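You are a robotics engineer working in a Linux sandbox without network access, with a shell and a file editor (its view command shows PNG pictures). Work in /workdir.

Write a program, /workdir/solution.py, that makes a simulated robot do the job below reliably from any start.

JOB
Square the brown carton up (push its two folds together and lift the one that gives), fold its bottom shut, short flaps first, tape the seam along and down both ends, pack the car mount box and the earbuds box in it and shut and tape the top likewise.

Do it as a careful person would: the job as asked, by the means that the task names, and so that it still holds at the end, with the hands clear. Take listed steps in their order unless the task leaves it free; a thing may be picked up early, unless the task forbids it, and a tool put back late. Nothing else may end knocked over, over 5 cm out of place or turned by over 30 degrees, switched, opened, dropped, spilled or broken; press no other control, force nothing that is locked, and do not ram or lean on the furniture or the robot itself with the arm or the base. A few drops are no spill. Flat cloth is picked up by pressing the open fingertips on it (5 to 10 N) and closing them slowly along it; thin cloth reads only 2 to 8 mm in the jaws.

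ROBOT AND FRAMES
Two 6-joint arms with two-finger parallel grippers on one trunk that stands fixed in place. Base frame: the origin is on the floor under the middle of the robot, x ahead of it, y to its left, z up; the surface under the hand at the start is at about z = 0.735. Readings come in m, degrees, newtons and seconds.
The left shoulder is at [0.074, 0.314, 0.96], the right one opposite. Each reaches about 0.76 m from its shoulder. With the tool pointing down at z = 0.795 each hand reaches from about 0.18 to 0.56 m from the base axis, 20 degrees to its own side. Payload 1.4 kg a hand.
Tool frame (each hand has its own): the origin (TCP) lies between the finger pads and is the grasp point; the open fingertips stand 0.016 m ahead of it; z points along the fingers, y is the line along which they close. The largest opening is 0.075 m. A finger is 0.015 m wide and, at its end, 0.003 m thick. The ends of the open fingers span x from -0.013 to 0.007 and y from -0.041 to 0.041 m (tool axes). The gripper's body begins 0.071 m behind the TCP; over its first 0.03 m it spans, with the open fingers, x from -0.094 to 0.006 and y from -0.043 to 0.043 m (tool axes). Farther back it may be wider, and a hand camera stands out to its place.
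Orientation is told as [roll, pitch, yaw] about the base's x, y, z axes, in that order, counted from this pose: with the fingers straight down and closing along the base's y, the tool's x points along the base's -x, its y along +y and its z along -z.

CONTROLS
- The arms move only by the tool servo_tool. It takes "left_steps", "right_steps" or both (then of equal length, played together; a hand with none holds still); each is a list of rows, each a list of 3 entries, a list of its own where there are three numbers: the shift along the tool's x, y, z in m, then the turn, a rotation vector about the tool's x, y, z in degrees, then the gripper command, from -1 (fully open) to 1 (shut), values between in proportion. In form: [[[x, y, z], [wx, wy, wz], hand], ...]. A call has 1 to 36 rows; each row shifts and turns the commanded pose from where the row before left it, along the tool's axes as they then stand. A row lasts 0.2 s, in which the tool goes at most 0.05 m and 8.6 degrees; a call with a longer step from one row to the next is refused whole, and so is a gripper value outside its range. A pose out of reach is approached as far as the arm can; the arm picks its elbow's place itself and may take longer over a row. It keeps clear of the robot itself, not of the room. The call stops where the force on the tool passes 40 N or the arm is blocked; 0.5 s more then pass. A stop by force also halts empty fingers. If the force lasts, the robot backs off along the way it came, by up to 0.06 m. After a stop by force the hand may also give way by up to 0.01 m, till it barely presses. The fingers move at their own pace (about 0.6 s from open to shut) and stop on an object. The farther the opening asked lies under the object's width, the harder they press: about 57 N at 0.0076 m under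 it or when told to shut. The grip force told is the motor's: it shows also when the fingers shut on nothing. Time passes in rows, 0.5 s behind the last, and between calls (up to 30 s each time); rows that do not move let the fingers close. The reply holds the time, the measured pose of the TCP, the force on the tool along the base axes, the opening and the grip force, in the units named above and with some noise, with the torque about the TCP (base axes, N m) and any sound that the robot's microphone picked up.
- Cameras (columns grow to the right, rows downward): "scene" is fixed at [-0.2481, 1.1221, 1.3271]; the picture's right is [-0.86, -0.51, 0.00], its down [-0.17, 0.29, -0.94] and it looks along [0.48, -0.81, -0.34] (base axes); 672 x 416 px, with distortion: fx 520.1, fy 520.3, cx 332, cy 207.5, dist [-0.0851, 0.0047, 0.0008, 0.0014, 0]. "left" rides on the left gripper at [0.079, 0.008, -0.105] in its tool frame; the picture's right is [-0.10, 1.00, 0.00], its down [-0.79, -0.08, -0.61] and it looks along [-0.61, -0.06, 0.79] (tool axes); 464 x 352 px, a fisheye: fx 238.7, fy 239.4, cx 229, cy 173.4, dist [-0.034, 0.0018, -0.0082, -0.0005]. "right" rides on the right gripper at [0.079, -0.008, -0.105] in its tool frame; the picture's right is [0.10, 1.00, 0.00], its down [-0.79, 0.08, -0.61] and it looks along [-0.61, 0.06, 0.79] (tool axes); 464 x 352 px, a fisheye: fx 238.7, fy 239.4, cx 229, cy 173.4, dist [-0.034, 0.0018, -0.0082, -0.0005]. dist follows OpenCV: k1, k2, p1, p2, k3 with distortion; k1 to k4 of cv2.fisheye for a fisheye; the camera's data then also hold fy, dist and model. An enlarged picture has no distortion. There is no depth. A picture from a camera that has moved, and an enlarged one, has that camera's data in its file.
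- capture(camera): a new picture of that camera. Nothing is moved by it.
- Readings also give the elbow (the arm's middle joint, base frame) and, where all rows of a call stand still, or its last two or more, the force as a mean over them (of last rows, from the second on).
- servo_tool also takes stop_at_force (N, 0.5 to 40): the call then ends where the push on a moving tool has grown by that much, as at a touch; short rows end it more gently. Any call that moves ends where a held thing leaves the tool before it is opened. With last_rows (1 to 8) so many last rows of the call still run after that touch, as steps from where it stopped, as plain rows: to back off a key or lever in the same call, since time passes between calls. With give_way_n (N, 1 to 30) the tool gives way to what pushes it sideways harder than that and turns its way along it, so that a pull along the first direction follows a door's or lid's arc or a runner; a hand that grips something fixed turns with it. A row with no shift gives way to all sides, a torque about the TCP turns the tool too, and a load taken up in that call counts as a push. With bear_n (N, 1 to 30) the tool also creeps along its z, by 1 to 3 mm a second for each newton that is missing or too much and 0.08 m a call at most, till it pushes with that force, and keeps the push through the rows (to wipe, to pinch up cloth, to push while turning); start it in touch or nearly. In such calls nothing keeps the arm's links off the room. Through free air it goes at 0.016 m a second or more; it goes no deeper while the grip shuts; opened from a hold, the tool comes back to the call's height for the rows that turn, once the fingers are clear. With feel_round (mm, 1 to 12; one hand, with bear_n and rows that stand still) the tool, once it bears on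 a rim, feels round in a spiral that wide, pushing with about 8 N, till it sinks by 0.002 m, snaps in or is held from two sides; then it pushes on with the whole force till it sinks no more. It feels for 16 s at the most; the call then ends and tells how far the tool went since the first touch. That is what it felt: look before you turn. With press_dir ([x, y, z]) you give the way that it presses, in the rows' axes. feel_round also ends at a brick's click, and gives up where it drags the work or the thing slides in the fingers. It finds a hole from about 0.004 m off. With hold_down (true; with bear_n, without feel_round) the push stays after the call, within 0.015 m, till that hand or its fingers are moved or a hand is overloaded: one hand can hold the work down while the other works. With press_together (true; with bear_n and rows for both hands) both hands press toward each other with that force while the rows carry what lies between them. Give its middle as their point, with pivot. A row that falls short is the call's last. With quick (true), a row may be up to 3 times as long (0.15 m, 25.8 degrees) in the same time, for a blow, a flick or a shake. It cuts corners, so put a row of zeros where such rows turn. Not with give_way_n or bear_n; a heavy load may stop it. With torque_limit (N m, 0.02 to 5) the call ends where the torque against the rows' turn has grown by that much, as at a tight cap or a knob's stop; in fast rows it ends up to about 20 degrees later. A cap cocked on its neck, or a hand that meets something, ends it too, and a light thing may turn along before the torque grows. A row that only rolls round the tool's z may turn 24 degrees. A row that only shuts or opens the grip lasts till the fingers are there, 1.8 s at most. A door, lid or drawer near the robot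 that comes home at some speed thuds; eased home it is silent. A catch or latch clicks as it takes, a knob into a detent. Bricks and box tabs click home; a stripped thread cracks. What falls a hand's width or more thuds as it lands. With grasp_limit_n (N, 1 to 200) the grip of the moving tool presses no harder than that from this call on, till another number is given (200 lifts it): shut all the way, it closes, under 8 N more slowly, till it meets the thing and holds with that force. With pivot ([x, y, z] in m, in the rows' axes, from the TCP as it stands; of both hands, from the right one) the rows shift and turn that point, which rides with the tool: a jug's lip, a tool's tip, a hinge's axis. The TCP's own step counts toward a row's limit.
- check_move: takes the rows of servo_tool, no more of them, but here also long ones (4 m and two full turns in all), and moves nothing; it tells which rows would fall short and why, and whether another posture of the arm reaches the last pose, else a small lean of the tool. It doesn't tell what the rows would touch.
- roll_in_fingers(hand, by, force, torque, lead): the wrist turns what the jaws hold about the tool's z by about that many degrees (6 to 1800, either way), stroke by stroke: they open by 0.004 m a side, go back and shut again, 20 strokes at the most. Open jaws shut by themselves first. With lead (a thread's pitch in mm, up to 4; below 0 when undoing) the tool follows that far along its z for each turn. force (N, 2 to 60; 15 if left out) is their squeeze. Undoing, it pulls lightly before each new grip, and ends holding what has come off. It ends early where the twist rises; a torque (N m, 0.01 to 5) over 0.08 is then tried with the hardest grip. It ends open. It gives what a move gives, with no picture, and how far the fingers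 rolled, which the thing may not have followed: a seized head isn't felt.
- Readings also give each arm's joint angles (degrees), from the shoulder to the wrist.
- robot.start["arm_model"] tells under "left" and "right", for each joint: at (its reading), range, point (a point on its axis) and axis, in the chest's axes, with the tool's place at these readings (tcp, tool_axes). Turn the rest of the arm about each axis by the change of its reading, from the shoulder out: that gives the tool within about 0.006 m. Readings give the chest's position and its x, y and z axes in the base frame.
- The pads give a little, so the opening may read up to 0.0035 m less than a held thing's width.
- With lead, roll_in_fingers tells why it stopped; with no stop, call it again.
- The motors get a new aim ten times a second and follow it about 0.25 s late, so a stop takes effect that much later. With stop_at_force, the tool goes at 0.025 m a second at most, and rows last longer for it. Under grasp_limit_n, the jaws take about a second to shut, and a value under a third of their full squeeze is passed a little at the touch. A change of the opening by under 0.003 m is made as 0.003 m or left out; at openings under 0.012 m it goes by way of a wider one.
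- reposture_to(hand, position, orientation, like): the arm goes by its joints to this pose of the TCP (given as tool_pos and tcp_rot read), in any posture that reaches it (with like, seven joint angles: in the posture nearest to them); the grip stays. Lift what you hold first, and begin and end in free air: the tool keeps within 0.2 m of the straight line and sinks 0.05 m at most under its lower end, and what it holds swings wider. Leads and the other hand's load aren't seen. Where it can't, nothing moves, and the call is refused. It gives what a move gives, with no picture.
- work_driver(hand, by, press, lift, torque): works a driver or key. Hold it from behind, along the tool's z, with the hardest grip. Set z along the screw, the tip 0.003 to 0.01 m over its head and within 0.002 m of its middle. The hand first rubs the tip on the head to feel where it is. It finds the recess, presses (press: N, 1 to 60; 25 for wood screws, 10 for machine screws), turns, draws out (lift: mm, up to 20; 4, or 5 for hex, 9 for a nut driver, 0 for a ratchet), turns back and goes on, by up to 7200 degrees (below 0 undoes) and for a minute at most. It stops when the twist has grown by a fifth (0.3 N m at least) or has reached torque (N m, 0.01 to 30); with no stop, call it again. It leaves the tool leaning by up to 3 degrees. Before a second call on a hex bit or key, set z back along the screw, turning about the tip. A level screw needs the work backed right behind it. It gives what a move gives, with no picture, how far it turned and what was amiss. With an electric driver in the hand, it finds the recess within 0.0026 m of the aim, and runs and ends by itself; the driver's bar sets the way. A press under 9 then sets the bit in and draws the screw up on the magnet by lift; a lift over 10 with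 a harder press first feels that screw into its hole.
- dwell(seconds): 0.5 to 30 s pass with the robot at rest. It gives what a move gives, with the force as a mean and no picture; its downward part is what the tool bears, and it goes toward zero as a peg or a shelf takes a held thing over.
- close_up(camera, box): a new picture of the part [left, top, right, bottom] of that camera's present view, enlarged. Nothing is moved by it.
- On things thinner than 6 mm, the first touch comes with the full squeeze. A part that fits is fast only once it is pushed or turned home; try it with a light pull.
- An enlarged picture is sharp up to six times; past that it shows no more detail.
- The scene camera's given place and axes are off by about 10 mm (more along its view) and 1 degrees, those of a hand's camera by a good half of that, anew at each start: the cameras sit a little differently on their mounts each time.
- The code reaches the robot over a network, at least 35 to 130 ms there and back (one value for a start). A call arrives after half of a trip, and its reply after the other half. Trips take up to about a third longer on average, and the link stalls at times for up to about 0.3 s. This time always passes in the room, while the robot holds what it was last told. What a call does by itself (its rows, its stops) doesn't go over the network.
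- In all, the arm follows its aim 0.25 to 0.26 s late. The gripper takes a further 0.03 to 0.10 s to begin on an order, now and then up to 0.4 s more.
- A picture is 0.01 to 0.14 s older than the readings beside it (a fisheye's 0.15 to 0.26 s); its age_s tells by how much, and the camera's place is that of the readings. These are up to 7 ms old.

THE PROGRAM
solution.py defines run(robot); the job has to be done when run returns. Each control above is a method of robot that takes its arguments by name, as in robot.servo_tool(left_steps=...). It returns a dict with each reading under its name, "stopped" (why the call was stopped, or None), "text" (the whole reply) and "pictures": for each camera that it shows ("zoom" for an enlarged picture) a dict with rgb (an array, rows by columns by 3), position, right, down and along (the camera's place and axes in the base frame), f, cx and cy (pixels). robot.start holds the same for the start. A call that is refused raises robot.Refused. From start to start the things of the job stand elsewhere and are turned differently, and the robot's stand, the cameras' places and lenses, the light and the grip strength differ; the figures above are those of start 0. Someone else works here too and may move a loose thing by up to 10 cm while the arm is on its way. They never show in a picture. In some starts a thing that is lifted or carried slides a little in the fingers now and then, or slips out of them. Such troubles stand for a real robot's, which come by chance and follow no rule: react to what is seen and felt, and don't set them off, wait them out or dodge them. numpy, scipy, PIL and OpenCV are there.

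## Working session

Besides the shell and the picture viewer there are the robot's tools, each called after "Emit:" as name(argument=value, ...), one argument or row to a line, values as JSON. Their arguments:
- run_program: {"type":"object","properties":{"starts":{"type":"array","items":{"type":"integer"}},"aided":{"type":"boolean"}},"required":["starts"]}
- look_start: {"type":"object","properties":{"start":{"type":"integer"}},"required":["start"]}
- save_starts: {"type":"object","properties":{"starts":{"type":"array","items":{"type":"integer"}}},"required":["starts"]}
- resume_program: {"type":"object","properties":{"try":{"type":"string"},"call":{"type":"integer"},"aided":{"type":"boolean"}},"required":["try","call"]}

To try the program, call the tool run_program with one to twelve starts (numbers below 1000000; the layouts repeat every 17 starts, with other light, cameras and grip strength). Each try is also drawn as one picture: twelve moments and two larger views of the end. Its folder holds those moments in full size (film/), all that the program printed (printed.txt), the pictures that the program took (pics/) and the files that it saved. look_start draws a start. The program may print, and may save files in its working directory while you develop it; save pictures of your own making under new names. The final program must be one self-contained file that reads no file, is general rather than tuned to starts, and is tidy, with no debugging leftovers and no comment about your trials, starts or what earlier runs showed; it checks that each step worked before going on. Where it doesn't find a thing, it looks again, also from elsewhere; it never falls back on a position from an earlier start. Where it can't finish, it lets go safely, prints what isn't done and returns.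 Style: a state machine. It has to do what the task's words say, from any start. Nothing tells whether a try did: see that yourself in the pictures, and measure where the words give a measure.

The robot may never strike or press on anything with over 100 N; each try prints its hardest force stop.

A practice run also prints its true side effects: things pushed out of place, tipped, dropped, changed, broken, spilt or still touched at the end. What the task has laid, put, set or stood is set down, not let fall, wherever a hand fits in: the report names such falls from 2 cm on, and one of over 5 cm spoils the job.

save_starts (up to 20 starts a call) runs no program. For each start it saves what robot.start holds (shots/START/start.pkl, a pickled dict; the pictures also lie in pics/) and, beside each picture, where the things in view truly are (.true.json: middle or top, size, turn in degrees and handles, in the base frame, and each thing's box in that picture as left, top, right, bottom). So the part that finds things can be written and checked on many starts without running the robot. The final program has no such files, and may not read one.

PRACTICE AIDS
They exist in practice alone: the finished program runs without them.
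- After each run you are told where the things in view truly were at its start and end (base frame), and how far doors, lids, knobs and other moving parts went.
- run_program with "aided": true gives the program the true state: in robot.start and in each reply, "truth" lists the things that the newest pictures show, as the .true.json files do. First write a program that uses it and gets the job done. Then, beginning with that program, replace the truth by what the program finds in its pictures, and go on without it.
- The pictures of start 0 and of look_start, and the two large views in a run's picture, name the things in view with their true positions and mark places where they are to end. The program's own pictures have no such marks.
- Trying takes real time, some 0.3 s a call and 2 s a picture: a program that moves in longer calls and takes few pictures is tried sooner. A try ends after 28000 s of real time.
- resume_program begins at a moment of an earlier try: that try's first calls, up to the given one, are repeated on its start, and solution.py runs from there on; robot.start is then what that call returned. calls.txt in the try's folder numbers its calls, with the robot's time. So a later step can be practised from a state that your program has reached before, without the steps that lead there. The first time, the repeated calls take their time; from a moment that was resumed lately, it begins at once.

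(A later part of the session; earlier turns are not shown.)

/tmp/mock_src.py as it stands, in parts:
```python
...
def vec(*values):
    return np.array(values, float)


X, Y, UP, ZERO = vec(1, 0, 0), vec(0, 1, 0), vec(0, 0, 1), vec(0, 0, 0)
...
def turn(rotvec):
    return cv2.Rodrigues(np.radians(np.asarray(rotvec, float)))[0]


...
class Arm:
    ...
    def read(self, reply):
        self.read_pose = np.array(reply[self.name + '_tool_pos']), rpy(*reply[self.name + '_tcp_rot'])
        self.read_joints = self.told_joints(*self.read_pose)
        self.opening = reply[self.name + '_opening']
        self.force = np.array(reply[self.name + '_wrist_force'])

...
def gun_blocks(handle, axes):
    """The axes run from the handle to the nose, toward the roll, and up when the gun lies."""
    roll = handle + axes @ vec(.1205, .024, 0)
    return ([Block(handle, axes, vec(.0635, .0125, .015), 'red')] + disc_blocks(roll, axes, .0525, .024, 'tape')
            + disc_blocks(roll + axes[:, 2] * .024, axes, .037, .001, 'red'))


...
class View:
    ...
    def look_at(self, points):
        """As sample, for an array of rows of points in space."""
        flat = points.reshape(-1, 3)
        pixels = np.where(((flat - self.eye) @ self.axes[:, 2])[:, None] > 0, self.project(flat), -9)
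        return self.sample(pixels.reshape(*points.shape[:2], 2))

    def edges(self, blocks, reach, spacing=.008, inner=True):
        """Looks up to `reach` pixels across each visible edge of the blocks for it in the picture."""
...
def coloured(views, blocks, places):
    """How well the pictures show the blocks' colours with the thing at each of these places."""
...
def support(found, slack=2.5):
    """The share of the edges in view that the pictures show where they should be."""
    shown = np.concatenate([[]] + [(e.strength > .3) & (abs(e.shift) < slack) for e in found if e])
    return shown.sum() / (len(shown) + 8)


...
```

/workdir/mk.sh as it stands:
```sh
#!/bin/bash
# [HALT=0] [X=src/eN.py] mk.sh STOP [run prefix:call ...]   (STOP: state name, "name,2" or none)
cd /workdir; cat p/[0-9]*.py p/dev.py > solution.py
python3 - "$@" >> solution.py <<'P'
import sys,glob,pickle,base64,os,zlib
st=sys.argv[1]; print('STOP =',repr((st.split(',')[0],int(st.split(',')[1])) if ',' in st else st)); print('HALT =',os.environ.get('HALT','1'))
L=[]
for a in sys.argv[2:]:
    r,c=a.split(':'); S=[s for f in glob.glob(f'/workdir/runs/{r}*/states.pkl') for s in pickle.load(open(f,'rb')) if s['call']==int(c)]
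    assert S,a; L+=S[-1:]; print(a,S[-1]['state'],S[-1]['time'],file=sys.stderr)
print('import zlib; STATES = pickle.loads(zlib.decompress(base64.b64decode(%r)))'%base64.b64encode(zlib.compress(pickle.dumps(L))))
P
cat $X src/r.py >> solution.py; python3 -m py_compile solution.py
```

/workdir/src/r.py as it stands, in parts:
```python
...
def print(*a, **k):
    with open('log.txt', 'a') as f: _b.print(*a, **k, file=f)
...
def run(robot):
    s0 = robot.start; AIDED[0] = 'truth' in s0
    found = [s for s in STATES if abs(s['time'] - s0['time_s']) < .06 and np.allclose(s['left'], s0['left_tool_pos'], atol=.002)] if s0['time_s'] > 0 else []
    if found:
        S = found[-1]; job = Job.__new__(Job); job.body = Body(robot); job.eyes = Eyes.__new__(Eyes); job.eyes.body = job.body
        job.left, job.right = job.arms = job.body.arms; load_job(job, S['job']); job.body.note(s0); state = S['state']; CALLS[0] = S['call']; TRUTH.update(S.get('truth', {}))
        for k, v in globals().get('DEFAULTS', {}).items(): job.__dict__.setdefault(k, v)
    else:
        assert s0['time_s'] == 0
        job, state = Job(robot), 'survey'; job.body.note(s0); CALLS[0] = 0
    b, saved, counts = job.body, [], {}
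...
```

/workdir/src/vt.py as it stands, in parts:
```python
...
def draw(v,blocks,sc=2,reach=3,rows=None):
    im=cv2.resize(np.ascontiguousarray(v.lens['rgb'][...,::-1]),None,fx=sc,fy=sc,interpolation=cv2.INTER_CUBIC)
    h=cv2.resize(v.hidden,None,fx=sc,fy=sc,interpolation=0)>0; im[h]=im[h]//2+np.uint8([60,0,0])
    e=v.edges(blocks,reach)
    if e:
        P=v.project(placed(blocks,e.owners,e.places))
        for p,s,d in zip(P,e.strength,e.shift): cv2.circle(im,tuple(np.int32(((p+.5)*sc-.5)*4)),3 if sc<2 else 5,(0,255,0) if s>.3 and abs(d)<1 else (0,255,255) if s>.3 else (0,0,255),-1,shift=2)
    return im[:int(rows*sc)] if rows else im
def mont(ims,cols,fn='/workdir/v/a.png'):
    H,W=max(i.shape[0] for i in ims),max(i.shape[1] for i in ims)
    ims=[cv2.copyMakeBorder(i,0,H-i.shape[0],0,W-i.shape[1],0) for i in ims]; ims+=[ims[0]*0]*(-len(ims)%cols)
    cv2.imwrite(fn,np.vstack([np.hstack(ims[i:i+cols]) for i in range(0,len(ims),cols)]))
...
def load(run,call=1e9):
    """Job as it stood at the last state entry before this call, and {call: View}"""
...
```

Emit:
resume_program(
  try="051_start7",
  call=98,
  aided=true,
)

```text
start 7: the program crashed; ended at 196 s after 0 calls; force stops 0; side effects: none; picture: runs/053_start7/film.png
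truly, at the start (base frame, m): brown carton middle [0.486, -0.017, 0.743], turned -90.0 degrees; car mount box middle [0.583, 0.193, 0.765], turned 132.0 degrees; brown carton inside top [0.441, -0.017, 0.819], turned -90.0 degrees; earbuds box middle [0.436, 0.303, 0.757], turned 115.0 degrees; red tape gun middle [0.533, -0.442, 0.77], turned 10.0 degrees; brown carton back bottom flap middle [0.398, -0.167, 0.752], turned to 0.0 degrees (shut 90.0, open 0.0); brown carton back wall middle [0.487, -0.167, 0.752], turned to 178.0 degrees (shut 90.0, open 0.0)
truly, at the end (base frame, m): brown carton middle [0.375, -0.012, 0.867], turned -90.0 degrees; car mount box middle [0.45, 0.436, 0.759], turned 90.0 degrees; brown carton inside top [0.452, -0.011, 0.912], turned -90.0 degrees; earbuds box middle [0.436, 0.303, 0.757], turned 115.0 degrees; brown carton front bottom flap middle [0.374, -0.012, 0.956], turned to -1.4 degrees (shut 90.0, open 0.0); brown carton right bottom flap middle [0.454, -0.088, 0.914], turned to 89.8 degrees (shut 90.0, open 0.0); brown carton left bottom flap middle [0.45, 0.059, 0.914], turned to 91.0 degrees (shut 90.0, open 0.0); brown carton back bottom flap middle [0.53, -0.018, 0.956], turned to -1.6 degrees (shut 90.0, open 0.0); brown carton left wall middle [0.452, 0.097, 0.867], turned to 87.4 degrees (shut 90.0, open 0.0); brown carton right wall middle [0.452, -0.127, 0.867], turned to 87.4 degrees (shut 90.0, open 0.0); brown carton back wall middle [0.529, -0.018, 0.867], turned to 92.6 degrees (shut 90.0, open 0.0); brown carton right top flap middle [0.452, -0.127, 0.783], turned to 0.0 degrees (shut 90.0, open 0.0); brown carton left top flap middle [0.452, 0.097, 0.783], turned to -0.0 degrees (shut 90.0, open 0.0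); brown carton front top flap middle [0.375, -0.012, 0.779], turned to 0.6 degrees (shut 90.0, open 0.0); brown carton back top flap middle [0.527, -0.018, 0.779], turned to 2.5 degrees (shut 90.0, open 0.0); packing board middle [0.537, -0.091, 0.738], turned -90.0 degrees
truly, parts that move: brown carton back bottom flap turns from 90 (shut) to 0 (open) degrees: 0 at the start, -13.9 to 6.3 on the way, -1.6 at the end; brown carton back wall turns from 90 (shut) to 0 (open) degrees: 178 at the start, 45 to 178 on the way, 92.6 at the end; brown carton back top flap turns from 90 (shut) to 0 (open) degrees: 0 at the start, 0 to 4.7 on the way, 2.5 at the end; brown carton front top flap turns from 90 (shut) to 0 (open) degrees: 0 at the start, -3 to 9.2 on the way, 0.6 at the end; brown carton front bottom flap turns from 90 (shut) to 0 (open) degrees: 0 at the start, -6.3 to 0.5 on the way, -1.4 at the end; brown carton left wall turns from 90 (shut) to 0 (open) degrees: 2 at the start, 2 to 135 on the way, 87.4 at the end; brown carton left top flap turns from 90 (shut) to 0 (open) degrees: 0 at the start, 0 to 0 on the way, -0 at the end; brown carton left bottom flap turns from 90 (shut) to 0 (open) degrees: 0 at the start, 0 to 151.1 on the way, 91 at the end
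Traceback (most recent call last):
  File "solution.py", line 1591, in run
    assert s0['time_s'] == 0
           ^^^^^^^^^^^^^^^^^
AssertionError
```

```bash
cd /workdir; tail -5 runs/051_start3/calls.txt; tail -3 runs/052_start3/calls.txt; ls runs/052_start3; python3 -c "
import pickle
for s in pickle.load(open('runs/051_start3/states.pkl','rb')): print(s['call'],s['state'],s['time'],s['left'])"; grep -v "  spot" runs/051_start3/log.txt | tail -8
```

```text
113 217.8 s dwell
114 220.2 s servo_tool
115 222.1 s servo_tool
116 222.2 s capture
117 222.3 s capture
115 222.1 s servo_tool
116 222.2 s capture
117 222.3 s capture
calls.txt
film
film.png
pics
printed.txt
solution.py
0 survey 0.0 [0.2895, 0.4211, 0.9537]
18 make_room 19.9 [0.2694 0.0908 0.9614]
50 place_flat 76.5 [0.4122, 0.2192, 0.8768]
73 square 110.0 [0.3319 0.0491 1.0086]
86 ease_creases 142.2 [0.4391, 0.1268, 0.8917]
97 tip_up 176.9 [0.3446 0.0662 1.0439]
108 fold_short_flaps 198.4 [0.3848 0.063  1.0732]
117 fold_long_flaps 222.1 [0.3508 0.0848 1.0873]
  see #97 q=0.89 (0.427 -0.075 yaw -92 sh 92 ly (0, 0, 0, 0)) 0.2s TRUE [ 0.428 -0.074  0.82 ] yaw -91 top [ 1.   -0.02 -0.  ] wall 92 {}
== tip_up t=177 call 97
!! reach right [ 0.282 -0.101  0.909] [-71. -11. 117.] [ 66.  -8. 173. -53. 124. -65.] 2.0
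  see #108 q=0.83 (0.433 -0.057 yaw -86 sh 94 UP (0, 0, 0, 0)) 1.0s TRUE [ 0.435 -0.057  0.867] yaw -86 top [ 0. -0. -1.] wall 85 {'kb': 1, 'ft': 2}
== fold_short_flaps t=198 call 108
folds [np.float64(143.54343187918698), np.float64(146.98145296671544)]
  see #117 q=0.75 (0.438 -0.058 yaw -86 sh 92 UP (0, 97, 0, 97)) 1.0s TRUE [ 0.439 -0.059  0.867] yaw -86 top [ 0.  0. -1.] wall 88 {'kb': -1, 'kt': 2, 'fb': -1, 'ft': 2, 'lb': 91, 'rb': 92}
== fold_long_flaps t=222 call 117
```

```bash
cd /workdir && sed -i "s/abs(s\['time'\] - s0\['time_s'\]) < .06 and np.allclose(s\['left'\], s0\['left_tool_pos'\], atol=.002)/abs(s['time'] - s0['time_s']) < 1.5 and np.allclose(s['left'], s0['left_tool_pos'], atol=.004)/" src/r.py && grep -n "found = " src/r.py && ./mk.sh spin 051_start3:117 051_start7:98
```

```text
43:    found = [s for s in STATES if abs(s['time'] - s0['time_s']) < 1.5 and np.allclose(s['left'], s0['left_tool_pos'], atol=.004)] if s0['time_s'] > 0 else []051_start3:117 fold_long_flaps 222.1
051_start7:98 fold_long_flaps 195.9
```

Emit:
resume_program(
  try="051_start3",
  call=117,
  aided=true,
)

```text
start 3: the program ran to its end; ended at 326 s after 65 calls; force stops 0; side effects: carton back bottom is still touched; picture: runs/054_start3/film.png
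truly, at the start (base frame, m): brown carton middle [0.328, -0.148, 0.743], turned -90.0 degrees; car mount box middle [0.257, 0.044, 0.765], turned -131.0 degrees; brown carton inside top [0.284, -0.148, 0.819], turned -90.0 degrees; earbuds box middle [0.46, 0.151, 0.757], turned 121.0 degrees; brown carton back wall middle [0.329, -0.298, 0.752], turned to 178.0 degrees (shut 90.0, open 0.0); packing board middle [0.378, -0.223, 0.738], turned -90.0 degrees; brown carton back bottom flap middle [0.24, -0.298, 0.752], turned to 0.0 degrees (shut 90.0, open 0.0); brown carton back top flap middle [0.417, -0.297, 0.752], turned to 0.0 degrees (shut 90.0, open 0.0); brown carton left wall middle [0.328, -0.113, 0.749], turned to 2.0 degrees (shut 90.0, open 0.0); brown carton front bottom flap middle [0.24, -0.148, 0.743], turned to 0.0 degrees (shut 90.0, open 0.0); brown carton front top flap middle [0.417, -0.148, 0.743], turned to 0.0 degrees (shut 90.0, open 0.0); brown carton left bottom flap middle [0.243, -0.113, 0.749], turned to 0.0 degrees (shut 90.0, open 0.0); brown carton left top flap middle [0.413, -0.112, 0.749], turned to 0.0 degrees (shut 90.0, open 0.0); short pink lead middle [0.419, 0.588, 0.737]; narrow pink plug middle [0.502, 0.569, 0.739], turned -90.0 degrees; short blue lead middle [0.419, 0.673, 0.737]
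truly, at the end (base frame, m): brown carton middle [0.391, -0.061, 0.867], turned -98.0 degrees; car mount box middle [0.243, 0.14, 0.765], turned -30.0 degrees; brown carton inside top [0.467, -0.072, 0.912], turned -98.0 degrees; earbuds box middle [0.462, 0.219, 0.757], turned 86.0 degrees; brown carton left bottom flap middle [0.477, -0.001, 0.914], turned to 90.9 degrees (shut 90.0, open 0.0); brown carton left wall middle [0.483, 0.036, 0.867], turned to 88.5 degrees (shut 90.0, open 0.0); brown carton back bottom flap middle [0.505, -0.082, 0.918], turned to 90.4 degrees (shut 90.0, open 0.0); brown carton front bottom flap middle [0.402, -0.063, 0.955], turned to 15.8 degrees (shut 90.0, open 0.0); red tape gun middle [0.407, -0.453, 0.77], turned 47.0 degrees; brown carton back wall middle [0.543, -0.087, 0.867], turned to 91.5 degrees (shut 90.0, open 0.0); brown carton right bottom flap middle [0.457, -0.147, 0.913], turned to 91.7 degrees (shut 90.0, open 0.0); brown carton left top flap middle [0.483, 0.036, 0.782], turned to -0.0 degrees (shut 90.0, open 0.0); brown carton back top flap middle [0.54, -0.087, 0.779], turned to 3.4 degrees (shut 90.0, open 0.0); brown carton front top flap middle [0.391, -0.061, 0.779], turned to -0.8 degrees (shut 90.0, open 0.0); brown carton right wall middle [0.451, -0.185, 0.867], turned to 88.5 degrees (shut 90.0, open 0.0); brown carton right top flap middle [0.45, -0.185, 0.782], turned to 0.0 degrees (shut 90.0, open 0.0)
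truly, parts that move: brown carton back wall turns from 90 (shut) to 0 (open) degrees: 178 at the start, 87.9 to 178 on the way, 91.5 at the end; brown carton back bottom flap turns from 90 (shut) to 0 (open) degrees: 0 at the start, -1.4 to 90.4 on the way, 90.4 at the end; brown carton back top flap turns from 90 (shut) to 0 (open) degrees: 0 at the start, 0 to 5.8 on the way, 3.4 at the end; brown carton left wall turns from 90 (shut) to 0 (open) degrees: 2 at the start, 2 to 92.1 on the way, 88.5 at the end; brown carton front bottom flap turns from 90 (shut) to 0 (open) degrees: 0 at the start, -1.4 to 37.6 on the way, 15.8 at the end; brown carton front top flap turns from 90 (shut) to 0 (open) degrees: 0 at the start, -4.6 to 3.8 on the way, -0.8 at the end; brown carton left bottom flap turns from 90 (shut) to 0 (open) degrees: 0 at the start, 0 to 91.1 on the way, 90.9 at the end; brown carton left top flap turns from 90 (shut) to 0 (open) degrees: 0 at the start, 0 to 0 on the way, -0 at the end
```

```bash
cd /workdir; cat runs/054_start3/log.txt; cat runs/054_start3/trace.txt | cut -c1-190
```

```text
== fold_long_flaps t=222 call 117
  see #129 q=0.58 (0.462 -0.068 yaw -97 sh 94 UP (53, 97, 53, 97)) 0.9s TRUE [ 0.466 -0.072  0.867] yaw -98 top [-0.  0. -1.] wall 89 {'kb': 53, 'kt': 2, 'fb': 17, 'ft': -1, 'lb': 91, 'rb': 91}
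== turn_gun t=245 call 129
  spot #132 tape gun [ 0.29  -0.61  11.522] ([0.284, -0.607, 0.77], 10.0)
  spot #134 tape gun [ 0.291 -0.605 10.72 ] ([0.284, -0.607, 0.77], 10.0)
== tape t=272 call 147
!! reach left [ 0.468 -0.018  1.002] [ -0. -38. -97.] [ 30.  57.  14.  92.  55. -62.] -17.3
  see #151 q=0.75 (0.460 -0.069 yaw -97 sh 91 UP (90, 97, 90, 97)) 0.5s TRUE [ 0.464 -0.072  0.867] yaw -98 top [-0.  0. -1.] wall 89 {'kb': 90, 'kt': 4, 'fb': 16, 'lb': 91, 'rb': 92}
  spot #154 tape gun None ([0.356, -0.533, 0.77], 47.0)
  spot #156 tape gun [  0.543  -0.41  173.619] ([0.356, -0.533, 0.77], 47.0)
!! reach right [ 0.56  -0.412  0.87 ] [-0. 25. -6.] [-11.  80.  14. 111.  92.  -5.] -123.2
  spot #158 tape gun None ([0.356, -0.533, 0.77], 47.0)
  spot #160 tape gun [  0.539  -0.449 154.487] ([0.356, -0.533, 0.77], 47.0)
!! reach right [ 0.554 -0.456  0.87 ] [  0.  25. -26.] [-19.  80.  14. 111.  87.   6.] -128.2
  spot #162 tape gun None ([0.356, -0.533, 0.77], 47.0)
  spot #164 tape gun [  0.543  -0.41  173.512] ([0.356, -0.533, 0.77], 47.0)
  spot #166 tape gun None ([0.356, -0.533, 0.77], 47.0)
  spot #168 tape gun [  0.541  -0.408 173.329] ([0.356, -0.533, 0.77], 47.0)
  spot #170 tape gun None ([0.356, -0.533, 0.77], 47.0)
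  spot #172 tape gun [  0.543  -0.409 173.373] ([0.356, -0.533, 0.77], 47.0)
  spot #174 tape gun None ([0.356, -0.533, 0.77], 47.0)
  spot #176 tape gun [  0.543  -0.409 173.422] ([0.356, -0.533, 0.77], 47.0)
  spot #178 tape gun None ([0.356, -0.533, 0.77], 47.0)
  spot #180 tape gun [  0.544  -0.409 173.371] ([0.356, -0.533, 0.77], 47.0)
  spot #182 tape gun None ([0.356, -0.533, 0.77], 47.0)
TROUBLE t=326 call 182 the tape gun does not stay where it is seen
#118 t=224 _dev_move:1635 l n=7 p [ 0.328 -0.064  1.039] rpy [  7. -43. -91.] err [ 1. -1.  1.] rot [-0. -0. -0.] F [-1.  1.  1.] o 0.000
#118 t=224 _dev_move:1635 r n=7 p [ 0.55  -0.054  1.036] rpy [-28. -39. 113.] err [ 1. -1. -2.] rot [-0.  1.  0.] F [-8. -2. -5.] o 0.000
#119 t=226 _dev_move:1635 l n=3 p [ 0.333 -0.064  0.982] rpy [  7. -43. -91.] err [ 1. -1.  4.] rot [-0. -0. -0.] F [0. 1. 0.] o 0.000
#119 t=226 _dev_move:1635 r n=3 p [ 0.546 -0.054  0.979] rpy [-29. -39. 114.] err [ 1. -1.  1.] rot [ 0. -0.  0.] F [7. 1. 2.] o 0.000
#120 t=227 _dev_move:1635 l n=3 p [ 0.357 -0.063  0.98 ] rpy [  7. -43. -91.] err [ 0. -2.  2.] rot [-0. -0. -0.] F [-3.  3. -2.] o 0.000
#120 t=227 _dev_move:1635 r n=3 p [ 0.525 -0.056  0.982] rpy [-30. -39. 114.] err [ 6. -1.  4.] rot [ 0. -1. -0.] F [6. 2. 2.] o 0.000
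#121 t=228 _dev_move:1635 l n=3 p [ 0.39  -0.061  0.977] rpy [  9. -42. -91.] err [12. -2.  1.] rot [ 0. -3.  2.] F [-9.  0.  0.] o 0.000
#121 t=228 _dev_move:1635 r n=3 p [ 0.491 -0.059  0.971] rpy [-22. -41. 109.] err [-12.  -2.  -6.] rot [-0.  3.  0.] F [7. 1. 1.] o 0.000
#122 t=230 _dev_move:1635 l n=3 p [ 0.402 -0.055  0.964] rpy [  3. -45. -90.] err [ -2. -11.   4.] rot [-2. -0. -2.] F [-10.   2.   3.] o 0.000
#122 t=230 _dev_move:1635 r n=3 p [ 0.467 -0.075  0.952] rpy [-15. -40. 105.] err [-7. -3. -9.] rot [-2.  1.  0.] F [8. 3. 5.] o 0.000
#123 t=231 _dev_move:1635 l n=3 p [ 0.405 -0.039  0.942] rpy [ -0. -44. -87.] err [-7. -7. -5.] rot [-1.  2. -1.] F [-6. -1.  7.] o 0.000
#123 t=231 _dev_move:1635 r n=3 p [ 0.456 -0.093  0.924] rpy [ -8. -41. 100.] err [-4.  1. -9.] rot [-1.  1.  0.] F [-1.  3.  7.] o 0.000
#124 t=232 _dev_move:1635 l n=2 p [ 0.397 -0.022  0.921] rpy [ -5. -43. -84.] err [-21.  -6.  -5.] rot [ 0.  4. -2.] F [-2. -3. 10.] o 0.000
#124 t=232 _dev_move:1635 r n=2 p [ 0.462 -0.098  0.921] rpy [ -8. -43. 100.] err [ 4.  4. -2.] rot [ 0. -1.  0.] F [-2.  2.  8.] o 0.000
#126 t=243 _dev_move:1635 l n=7 p [ 0.394 -0.041  1.048] rpy [  4. -44. -89.] err [ 3. -3.  5.] rot [-1. -1. -0.] F [-3.  2. -2.] o 0.000
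#126 t=243 _dev_move:1635 r n=7 p [ 0.486 -0.077  1.043] rpy [-14. -42. 103.] err [2. 1. 1.] rot [-0.  0. -0.] F [-8. -1. -5.] o 0.000
#127 t=245 _dev_move:1635 l n=6 p [0.294 0.196 1.131] rpy [  0. -32. -60.] err [ 1.  2. -1.] rot [ 0. -0.  0.] F [ 5. -2.  4.] o 0.075
#127 t=245 _dev_move:1635 r n=6 p [ 0.329 -0.248  1.133] rpy [ -0. -24.  60.] err [1. 1. 0.] rot [-0. -0. -0.] F [ 1. -2.  0.] o 0.075
#130 t=248 _dev_move:1635 r n=9 p [ 0.332 -0.301  0.976] rpy [-0. -5.  0.] err [ 2. -0.  1.] rot [-0.  0.  0.] F [ 5. -0.  3.] o 0.075
#131 t=251 _dev_move:1635 r n=9 p [ 0.304 -0.611  0.879] rpy [  0. -10.  13.] err [ 1. -3.  1.] rot [ 0.  0. -0.] F [-3.  5. -0.] o 0.075
#133 t=252 _dev_move:1635 r n=2 p [ 0.311 -0.607  0.826] rpy [  0. -10.  12.] err [ 1. -1.  2.] rot [0. 0. 0.] F [0. 0. 2.] o 0.075
#135 t=254 _dev_move:1635 r n=2 p [ 0.319 -0.601  0.794] rpy [  0. -10.  11.] err [ 2. -0. -1.] rot [0. 0. 0.] F [-1.  1.  2.] o 0.075
#136 t=255 pick:942 r n=1 p [ 0.317 -0.598  0.792] rpy [  1. -10.  11.] err [ 0.  2. -3.] rot [ 0.  0. -0.] F [ 0. -1.  1.] o 0.075
#137 t=256 _dev_move:1635 r n=3 p [ 0.319 -0.598  0.769] rpy [  0. -10.  11.] err [-1.  2. -1.] rot [ 0.  0. -0.] F [-0.  0.  2.] o 0.075
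#138 t=258 pick:944 r n=6 p [ 0.319 -0.599  0.769] rpy [ -0. -10.  10.] err [-1.  0. -1.] rot [-0.  0. -0.] F [-0. -1.  2.] o 0.022
#139 t=259 _dev_move:1635 r n=3 p [ 0.316 -0.603  0.837] rpy [ -1. -10.  11.] err [ 4. -2.  5.] rot [-1. -1.  0.] F [ 0.  1. -6.] o 0.022
#140 t=261 _dev_move:1635 r n=6 p [ 0.351 -0.537  0.84 ] rpy [ -0. -10.  48.] err [-1.  2.  1.] rot [ 0. -1.  0.] F [ 2. -2. -4.] o 0.022
#141 t=262 _dev_move:1635 r n=3 p [ 0.359 -0.531  0.789] rpy [ -0. -10.  48.] err [-1. -1. -1.] rot [ 0. -0. -0.] F [-1. -1. -2.] o 0.022
#142 t=263 let_go:972 r n=1 p [ 0.361 -0.528  0.789] rpy [ -0. -10.  48.] err [ 1.  2. -1.] rot [ 0. -0. -0.] F [-1. -0. -2.] o 0.022
#143 t=264 _dev_move:1635 r n=3 p [ 0.361 -0.527  0.77 ] rpy [  0. -10.  48.] err [ 1.  3. -0.] rot [ 0. -0. -0.] F [-2. -0. -1.] o 0.022
#144 t=265 _dev_move:1635 r n=1 p [ 0.36  -0.527  0.769] rpy [  0. -10.  48.] err [ 0.  3. -1.] rot [ 0. -0. -0.] F [-1. -0.  3.] o 0.022
#145 t=268 let_go:977 r n=4 p [ 0.36  -0.528  0.77 ] rpy [  0. -10.  48.] err [-0.  2. -0.] rot [ 0. -0. -0.] F [ 0.  0. -1.] o 0.075
#146 t=269 _dev_move:1635 r n=4 p [ 0.348 -0.541  0.882] rpy [ -0. -10.  48.] err [1. 3. 3.] rot [-0. -0.  0.] F [ 0.  0. -3.] o 0.075
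#147 t=272 _dev_move:1635 r n=7 p [ 0.328 -0.304  0.978] rpy [-0. -5. -0.] err [-3. -3.  3.] rot [-0. -0. -0.] F [ 1. -1.  0.] o 0.075
#148 t=273 _dev_move:1635 l n=6 p [ 0.461 -0.012  0.985] rpy [ -3. -38. -93.] err [ -3.   4. -13.] rot [1. 2. 2.] F [ 4. -1.  9.] o 0.065
#149 t=276 _dev_move:1635 l n=7 p [ 0.48  -0.014  0.916] rpy [  2. -37. -98.] err [11.  4. -6.] rot [ 1. -2.  0.] F [ 1.  1. 17.] o 0.045
#150 t=278 _dev_move:1635 r n=9 p [ 0.314 -0.321  1.134] rpy [ -0. -32.  60.] err [-3. -1.  2.] rot [-0. -0. -0.] F [-1. -2. -3.] o 0.075
#152 t=281 _dev_move:1635 r n=9 p [ 0.329 -0.3    0.974] rpy [-0. -5. -0.] err [-1.  1. -1.] rot [-0.  0. -0.] F [2. 1. 2.] o 0.075
#153 t=285 _dev_move:1635 r n=18 p [ 0.349 -0.54   0.869] rpy [  -0.   24. -132.] err [-0.  2. -1.] rot [-0.  1.  0.] F [-2.  5.  0.] o 0.075
#155 t=290 _dev_move:1635 r n=18 p [ 0.329 -0.3    0.976] rpy [-1. -5.  0.] err [-1.  0.  1.] rot [-1. -0.  0.] F [ 3. -1.  1.] o 0.075
#157 t=293 _dev_move:1635 r n=6 p [ 0.489 -0.384  0.827] rpy [-2.  8. -6.] err [ 53.   3. -21.] rot [ -3. -16.   1.] F [-6.  1.  0.] o 0.075
#159 t=296 _dev_move:1635 r n=6 p [ 0.329 -0.303  0.978] rpy [-0. -6. -0.] err [-1. -2.  3.] rot [-0. -1. -0.] F [ 4. -1.  2.] o 0.075
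#161 t=298 _dev_move:1635 r n=6 p [ 0.482 -0.409  0.828] rpy [  1.   8. -21.] err [ 52.   5. -19.] rot [ -6. -16.   4.] F [ 5. -0.  1.] o 0.075
#163 t=301 _dev_move:1635 r n=6 p [ 0.334 -0.305  0.976] rpy [-0. -5. -0.] err [ 4. -4.  1.] rot [-0. -0. -0.] F [ 4. -0.  2.] o 0.075
#165 t=304 _dev_move:1635 r n=6 p [ 0.486 -0.38   0.822] rpy [-2.  9. -6.] err [ 49.   7. -26.] rot [ -4. -16.   1.] F [-9.  1. -1.] o 0.075
#167 t=306 _dev_move:1635 r n=6 p [ 0.33  -0.3    0.973] rpy [-0. -5. -0.] err [ 0.  0. -2.] rot [-0. -0. -0.] F [ 5. -2.  2.] o 0.075
#169 t=309 _dev_move:1635 r n=6 p [ 0.491 -0.383  0.828] rpy [-2.  8. -6.] err [ 54.   3. -20.] rot [ -4. -17.   1.] F [-7.  2. -0.] o 0.075
#171 t=312 _dev_move:1635 r n=6 p [ 0.33  -0.3    0.979] rpy [-0. -5. -0.] err [-1.  1.  4.] rot [-0. -0. -0.] F [ 2. -2.  1.] o 0.075
#173 t=315 _dev_move:1635 r n=6 p [ 0.487 -0.384  0.83 ] rpy [-2.  8. -6.] err [ 51.   3. -19.] rot [ -4. -17.   1.] F [ 4. -0.  1.] o 0.075
#175 t=317 _dev_move:1635 r n=6 p [ 0.327 -0.3    0.975] rpy [-0. -6. -0.] err [-3.  1.  0.] rot [-0. -1. -0.] F [ 2. -1.  1.] o 0.075
#177 t=320 _dev_move:1635 r n=6 p [ 0.487 -0.385  0.827] rpy [-2.  8. -6.] err [ 51.   1. -21.] rot [ -3. -16.   1.] F [-4.  2.  1.] o 0.075
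#179 t=322 _dev_move:1635 r n=6 p [ 0.328 -0.299  0.976] rpy [-0. -5. -0.] err [-2.  1.  1.] rot [-0. -0. -0.] F [ 3. -1.  2.] o 0.075
#181 t=326 _dev_move:1635 r n=6 p [ 0.494 -0.382  0.83 ] rpy [-2.  8. -6.] err [ 58.   4. -19.] rot [ -3. -17.   1.] F [-9.  2.  0.] o 0.075
```

View /workdir/runs/054_start3/film.png

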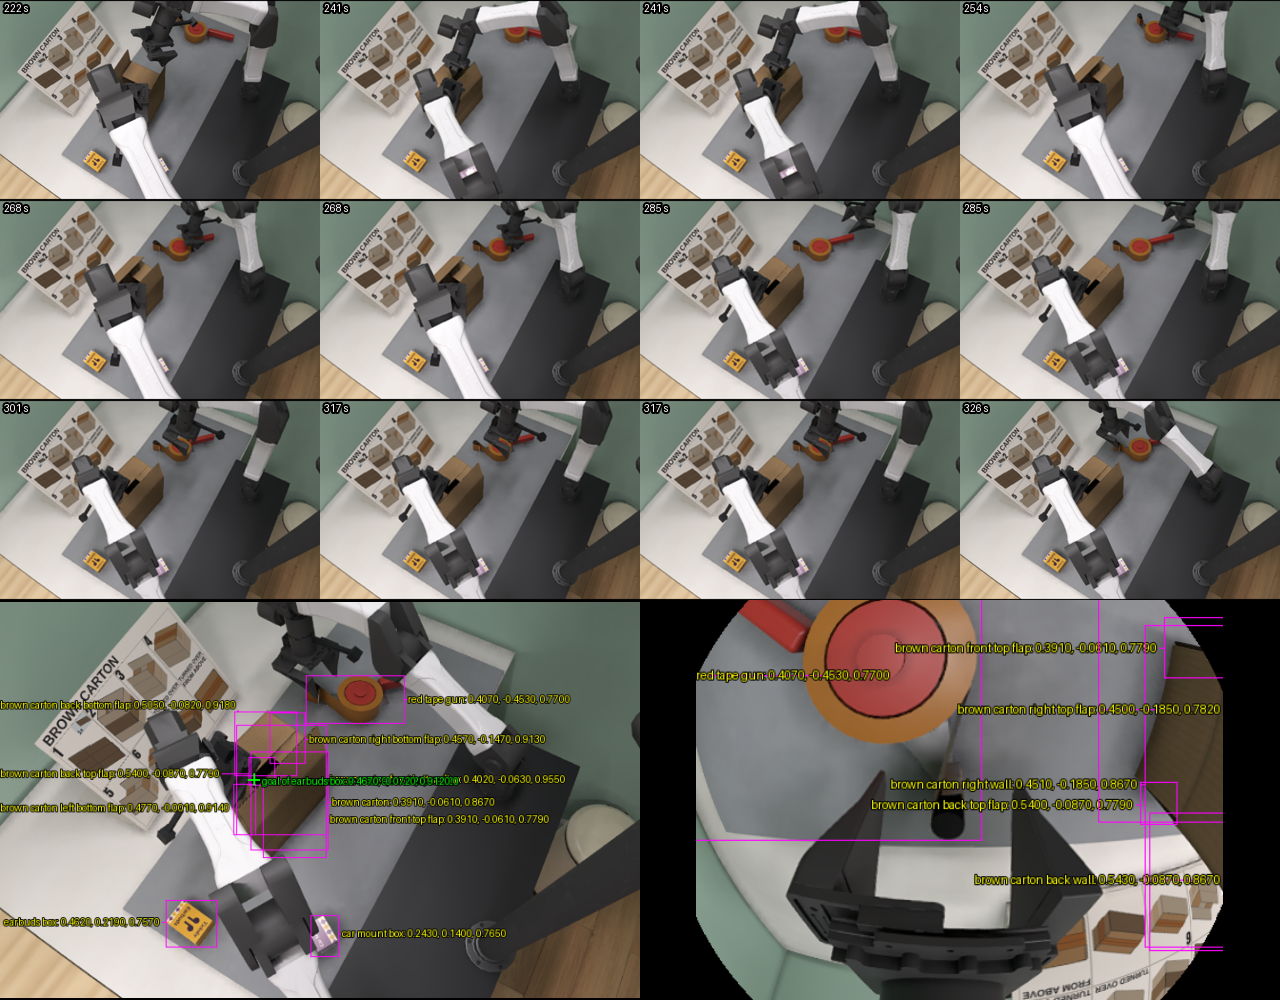

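```bash
cd /workdir && cat src/vt.py; ls runs/054_start3/pics | head -20; cat > /tmp/a.py <<'E'
exec(open('src/vt.py').read())
job,V=load('054_start3')
G=lambda p: gun_blocks(vec(p[0],p[1],.77),turn(UP*p[2]))
mont([draw(V[132],G((.29,-.61,11.5))),draw(V[134],G((.291,-.605,10.7))),draw(V[154],G((.36,-.53,48))),draw(V[156],G((.36,-.53,48)))],2)
E
python3 /tmp/a.py
```

```text
import glob,json,pickle,base64,sys,time
for f in sorted(glob.glob('/workdir/p/[0-9]*.py')): exec(open(f).read())
np.set_printoptions(precision=3,suppress=True,linewidth=220)
def draw(v,blocks,sc=2,reach=3,rows=None):
    im=cv2.resize(np.ascontiguousarray(v.lens['rgb'][...,::-1]),None,fx=sc,fy=sc,interpolation=cv2.INTER_CUBIC)
    h=cv2.resize(v.hidden,None,fx=sc,fy=sc,interpolation=0)>0; im[h]=im[h]//2+np.uint8([60,0,0])
    e=v.edges(blocks,reach)
    if e:
        P=v.project(placed(blocks,e.owners,e.places))
        for p,s,d in zip(P,e.strength,e.shift): cv2.circle(im,tuple(np.int32(((p+.5)*sc-.5)*4)),3 if sc<2 else 5,(0,255,0) if s>.3 and abs(d)<1 else (0,255,255) if s>.3 else (0,0,255),-1,shift=2)
    return im[:int(rows*sc)] if rows else im
def mont(ims,cols,fn='/workdir/v/a.png'):
    H,W=max(i.shape[0] for i in ims),max(i.shape[1] for i in ims)
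    ims=[cv2.copyMakeBorder(i,0,H-i.shape[0],0,W-i.shape[1],0) for i in ims]; ims+=[ims[0]*0]*(-len(ims)%cols)
    cv2.imwrite(fn,np.vstack([np.hstack(ims[i:i+cols]) for i in range(0,len(ims),cols)]))
def things(L): return {t['name'].replace('brown carton ',''):t for t in L}
import types,os
exec(open('/workdir/p/dev.py').read())
def load(run,call=1e9):
    """Job as it stood at the last state entry before this call, and {call: View}"""
    d=glob.glob(f'/workdir/runs/{run}*')[0]; L=pickle.load(open(d+'/states.pkl','rb')); S=[s for s in L if s['call']<=call and s['call']>0]; S=S[-1] if S else L[0]
    st=pickle.load(open('/workdir/shots/0/start.pkl','rb')); job=Job(types.SimpleNamespace(start=st)); load_job(job,S['job']); V={}
    for s in pickle.load(open(d+'/shots.pkl','rb')):
        v=View({**s['lens'],'rgb':cv2.imdecode(s['png'],1)}); v.arm=getattr(job,s['arm']); v.joints={getattr(job,k):q for k,q in s['joints'].items()}; v.openings={getattr(job,k):q for k,q in s['openings'].items()}
        v.truth=things(s['truth'] or []); v.call=s['call']; V[s['call']]=job.eyes.place(v)
    return job,V
144_right.json
144_right.png
156_left.json
156_left.png
157_right.json
157_right.png
160_right.json
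160_right.png
162_right.json
162_right.png
181_right.json
181_right.png
185_right.json
185_right.png
187_right.json
187_right.png
189_right.json
189_right.png
191_right.json
191_right.png
```

View /workdir/v/a.png

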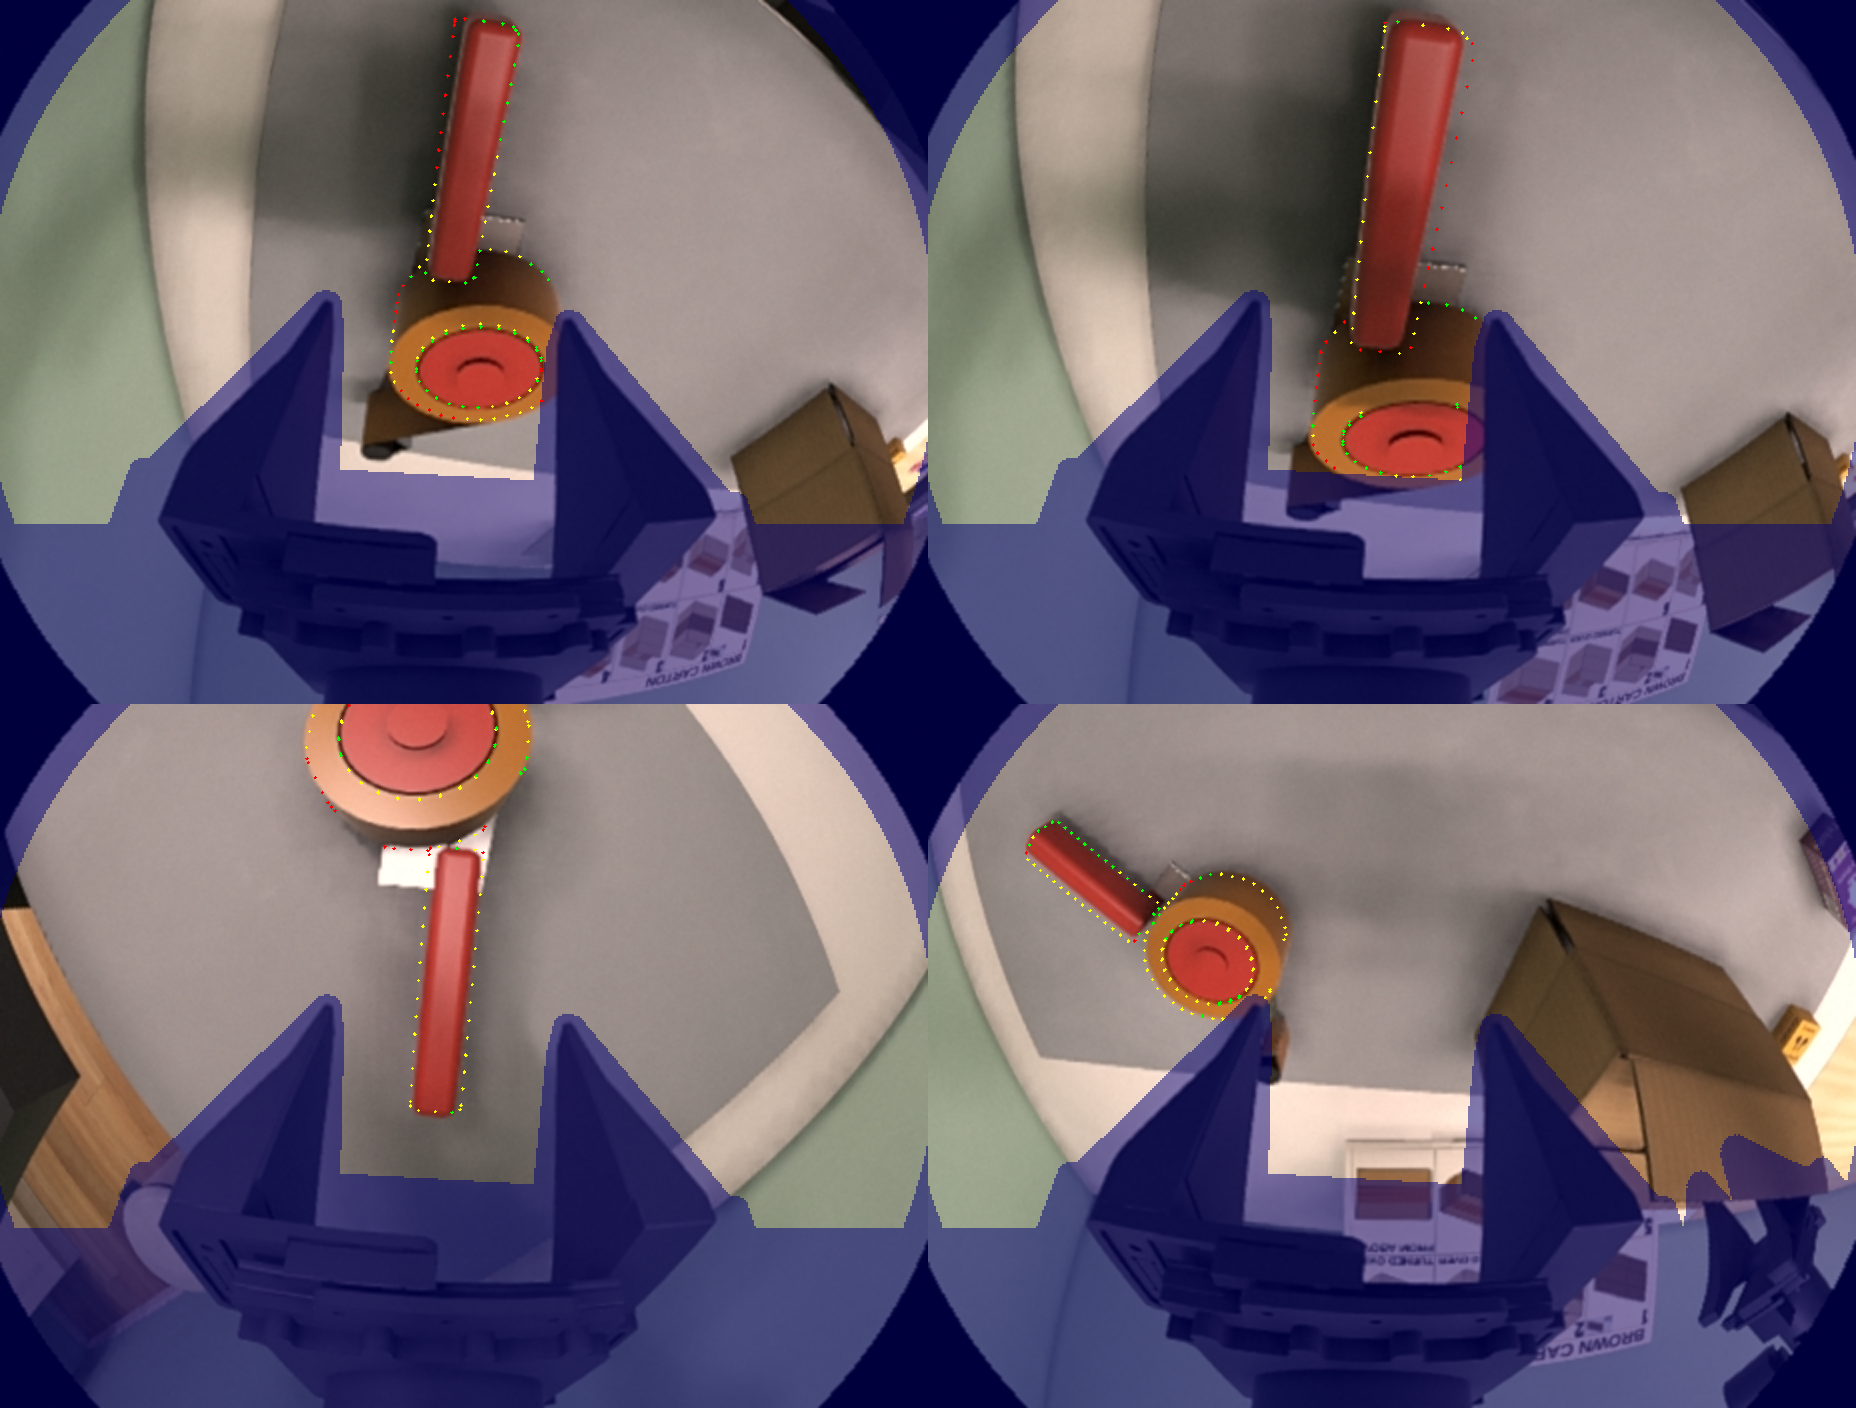

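```bash
cd /workdir && cat > /tmp/a.py <<'E'
exec(open('src/vt.py').read())
job,V=load('054_start3')
G=lambda p: gun_blocks(vec(p[0],p[1],.77),turn(UP*p[2]))
for c,p in ((132,(.29,-.61,11.5)),(134,(.291,-.605,10.7)),(154,(.36,-.53,48)),(156,(.36,-.53,48))):
    v=V[c]; A=turn(UP*p[2]); h=vec(p[0],p[1],.77)
    P=np.array([h+A@vec(*x) for x in [(-.04,0,.015),(0,0,.015),(.04,0,.015),(.10,.024,.025),(.1205,.04,.025),(.076,.024,.024),(.1205,.068,.024),(.1205,-.02,.024)]])
    f,t=v.look_at(P[None]); print(c,[tuple(x[:2].round(3)) for x,k in zip(f[0].astype(float),t[0]) if k].__repr__().replace('np.float64',''))
    print('  score',coloured([v],gun_blocks(vec(0,0,.77),np.eye(3)),np.array([p,(.543,-.41,173.6)])), 'support',support([v.edges(G(p),4)],3))
print(job.eyes.grey)
E
python3 /tmp/a.py
```

```text
132 [((0.488), (0.251)), ((0.56), (0.208)), ((0.582), (0.192)), ((0.596), (0.188)), ((0.6), (0.186)), ((0.51), (0.152)), ((0.514), (0.147))]
  score [ 0.36  -0.098] support 0.6422764227642277
134 [((0.506), (0.24)), ((0.589), (0.189)), ((0.579), (0.191)), ((0.597), (0.186)), ((0.598), (0.186)), ((0.496), (0.165)), ((0.509), (0.154))]
  score [ 0.453 -0.043] support 0.550561797752809
154 [((0.568), (0.207)), ((0.486), (0.251)), ((0.445), (0.275)), ((0.476), (0.258)), ((0.488), (0.251)), ((0.396), (0.278)), ((0.428), (0.244)), ((0.498), (0.167))]
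  score [-0.221 -0.235] support 0.6730769230769231
156 [((0.595), (0.187)), ((0.598), (0.186)), ((0.598), (0.186)), ((0.598), (0.188)), ((0.643), (0.163)), ((0.514), (0.148)), ((0.511), (0.156)), ((0.508), (0.152))]
  score [0.586 0.562] support 0.746268656716418
{<__main__.Arm object at 0x7fd6ec7fb620>: array([0.334, 0.333, 0.334]), <__main__.Arm object at 0x7fd6ec857ed0>: array([0.358, 0.326, 0.316])}
```

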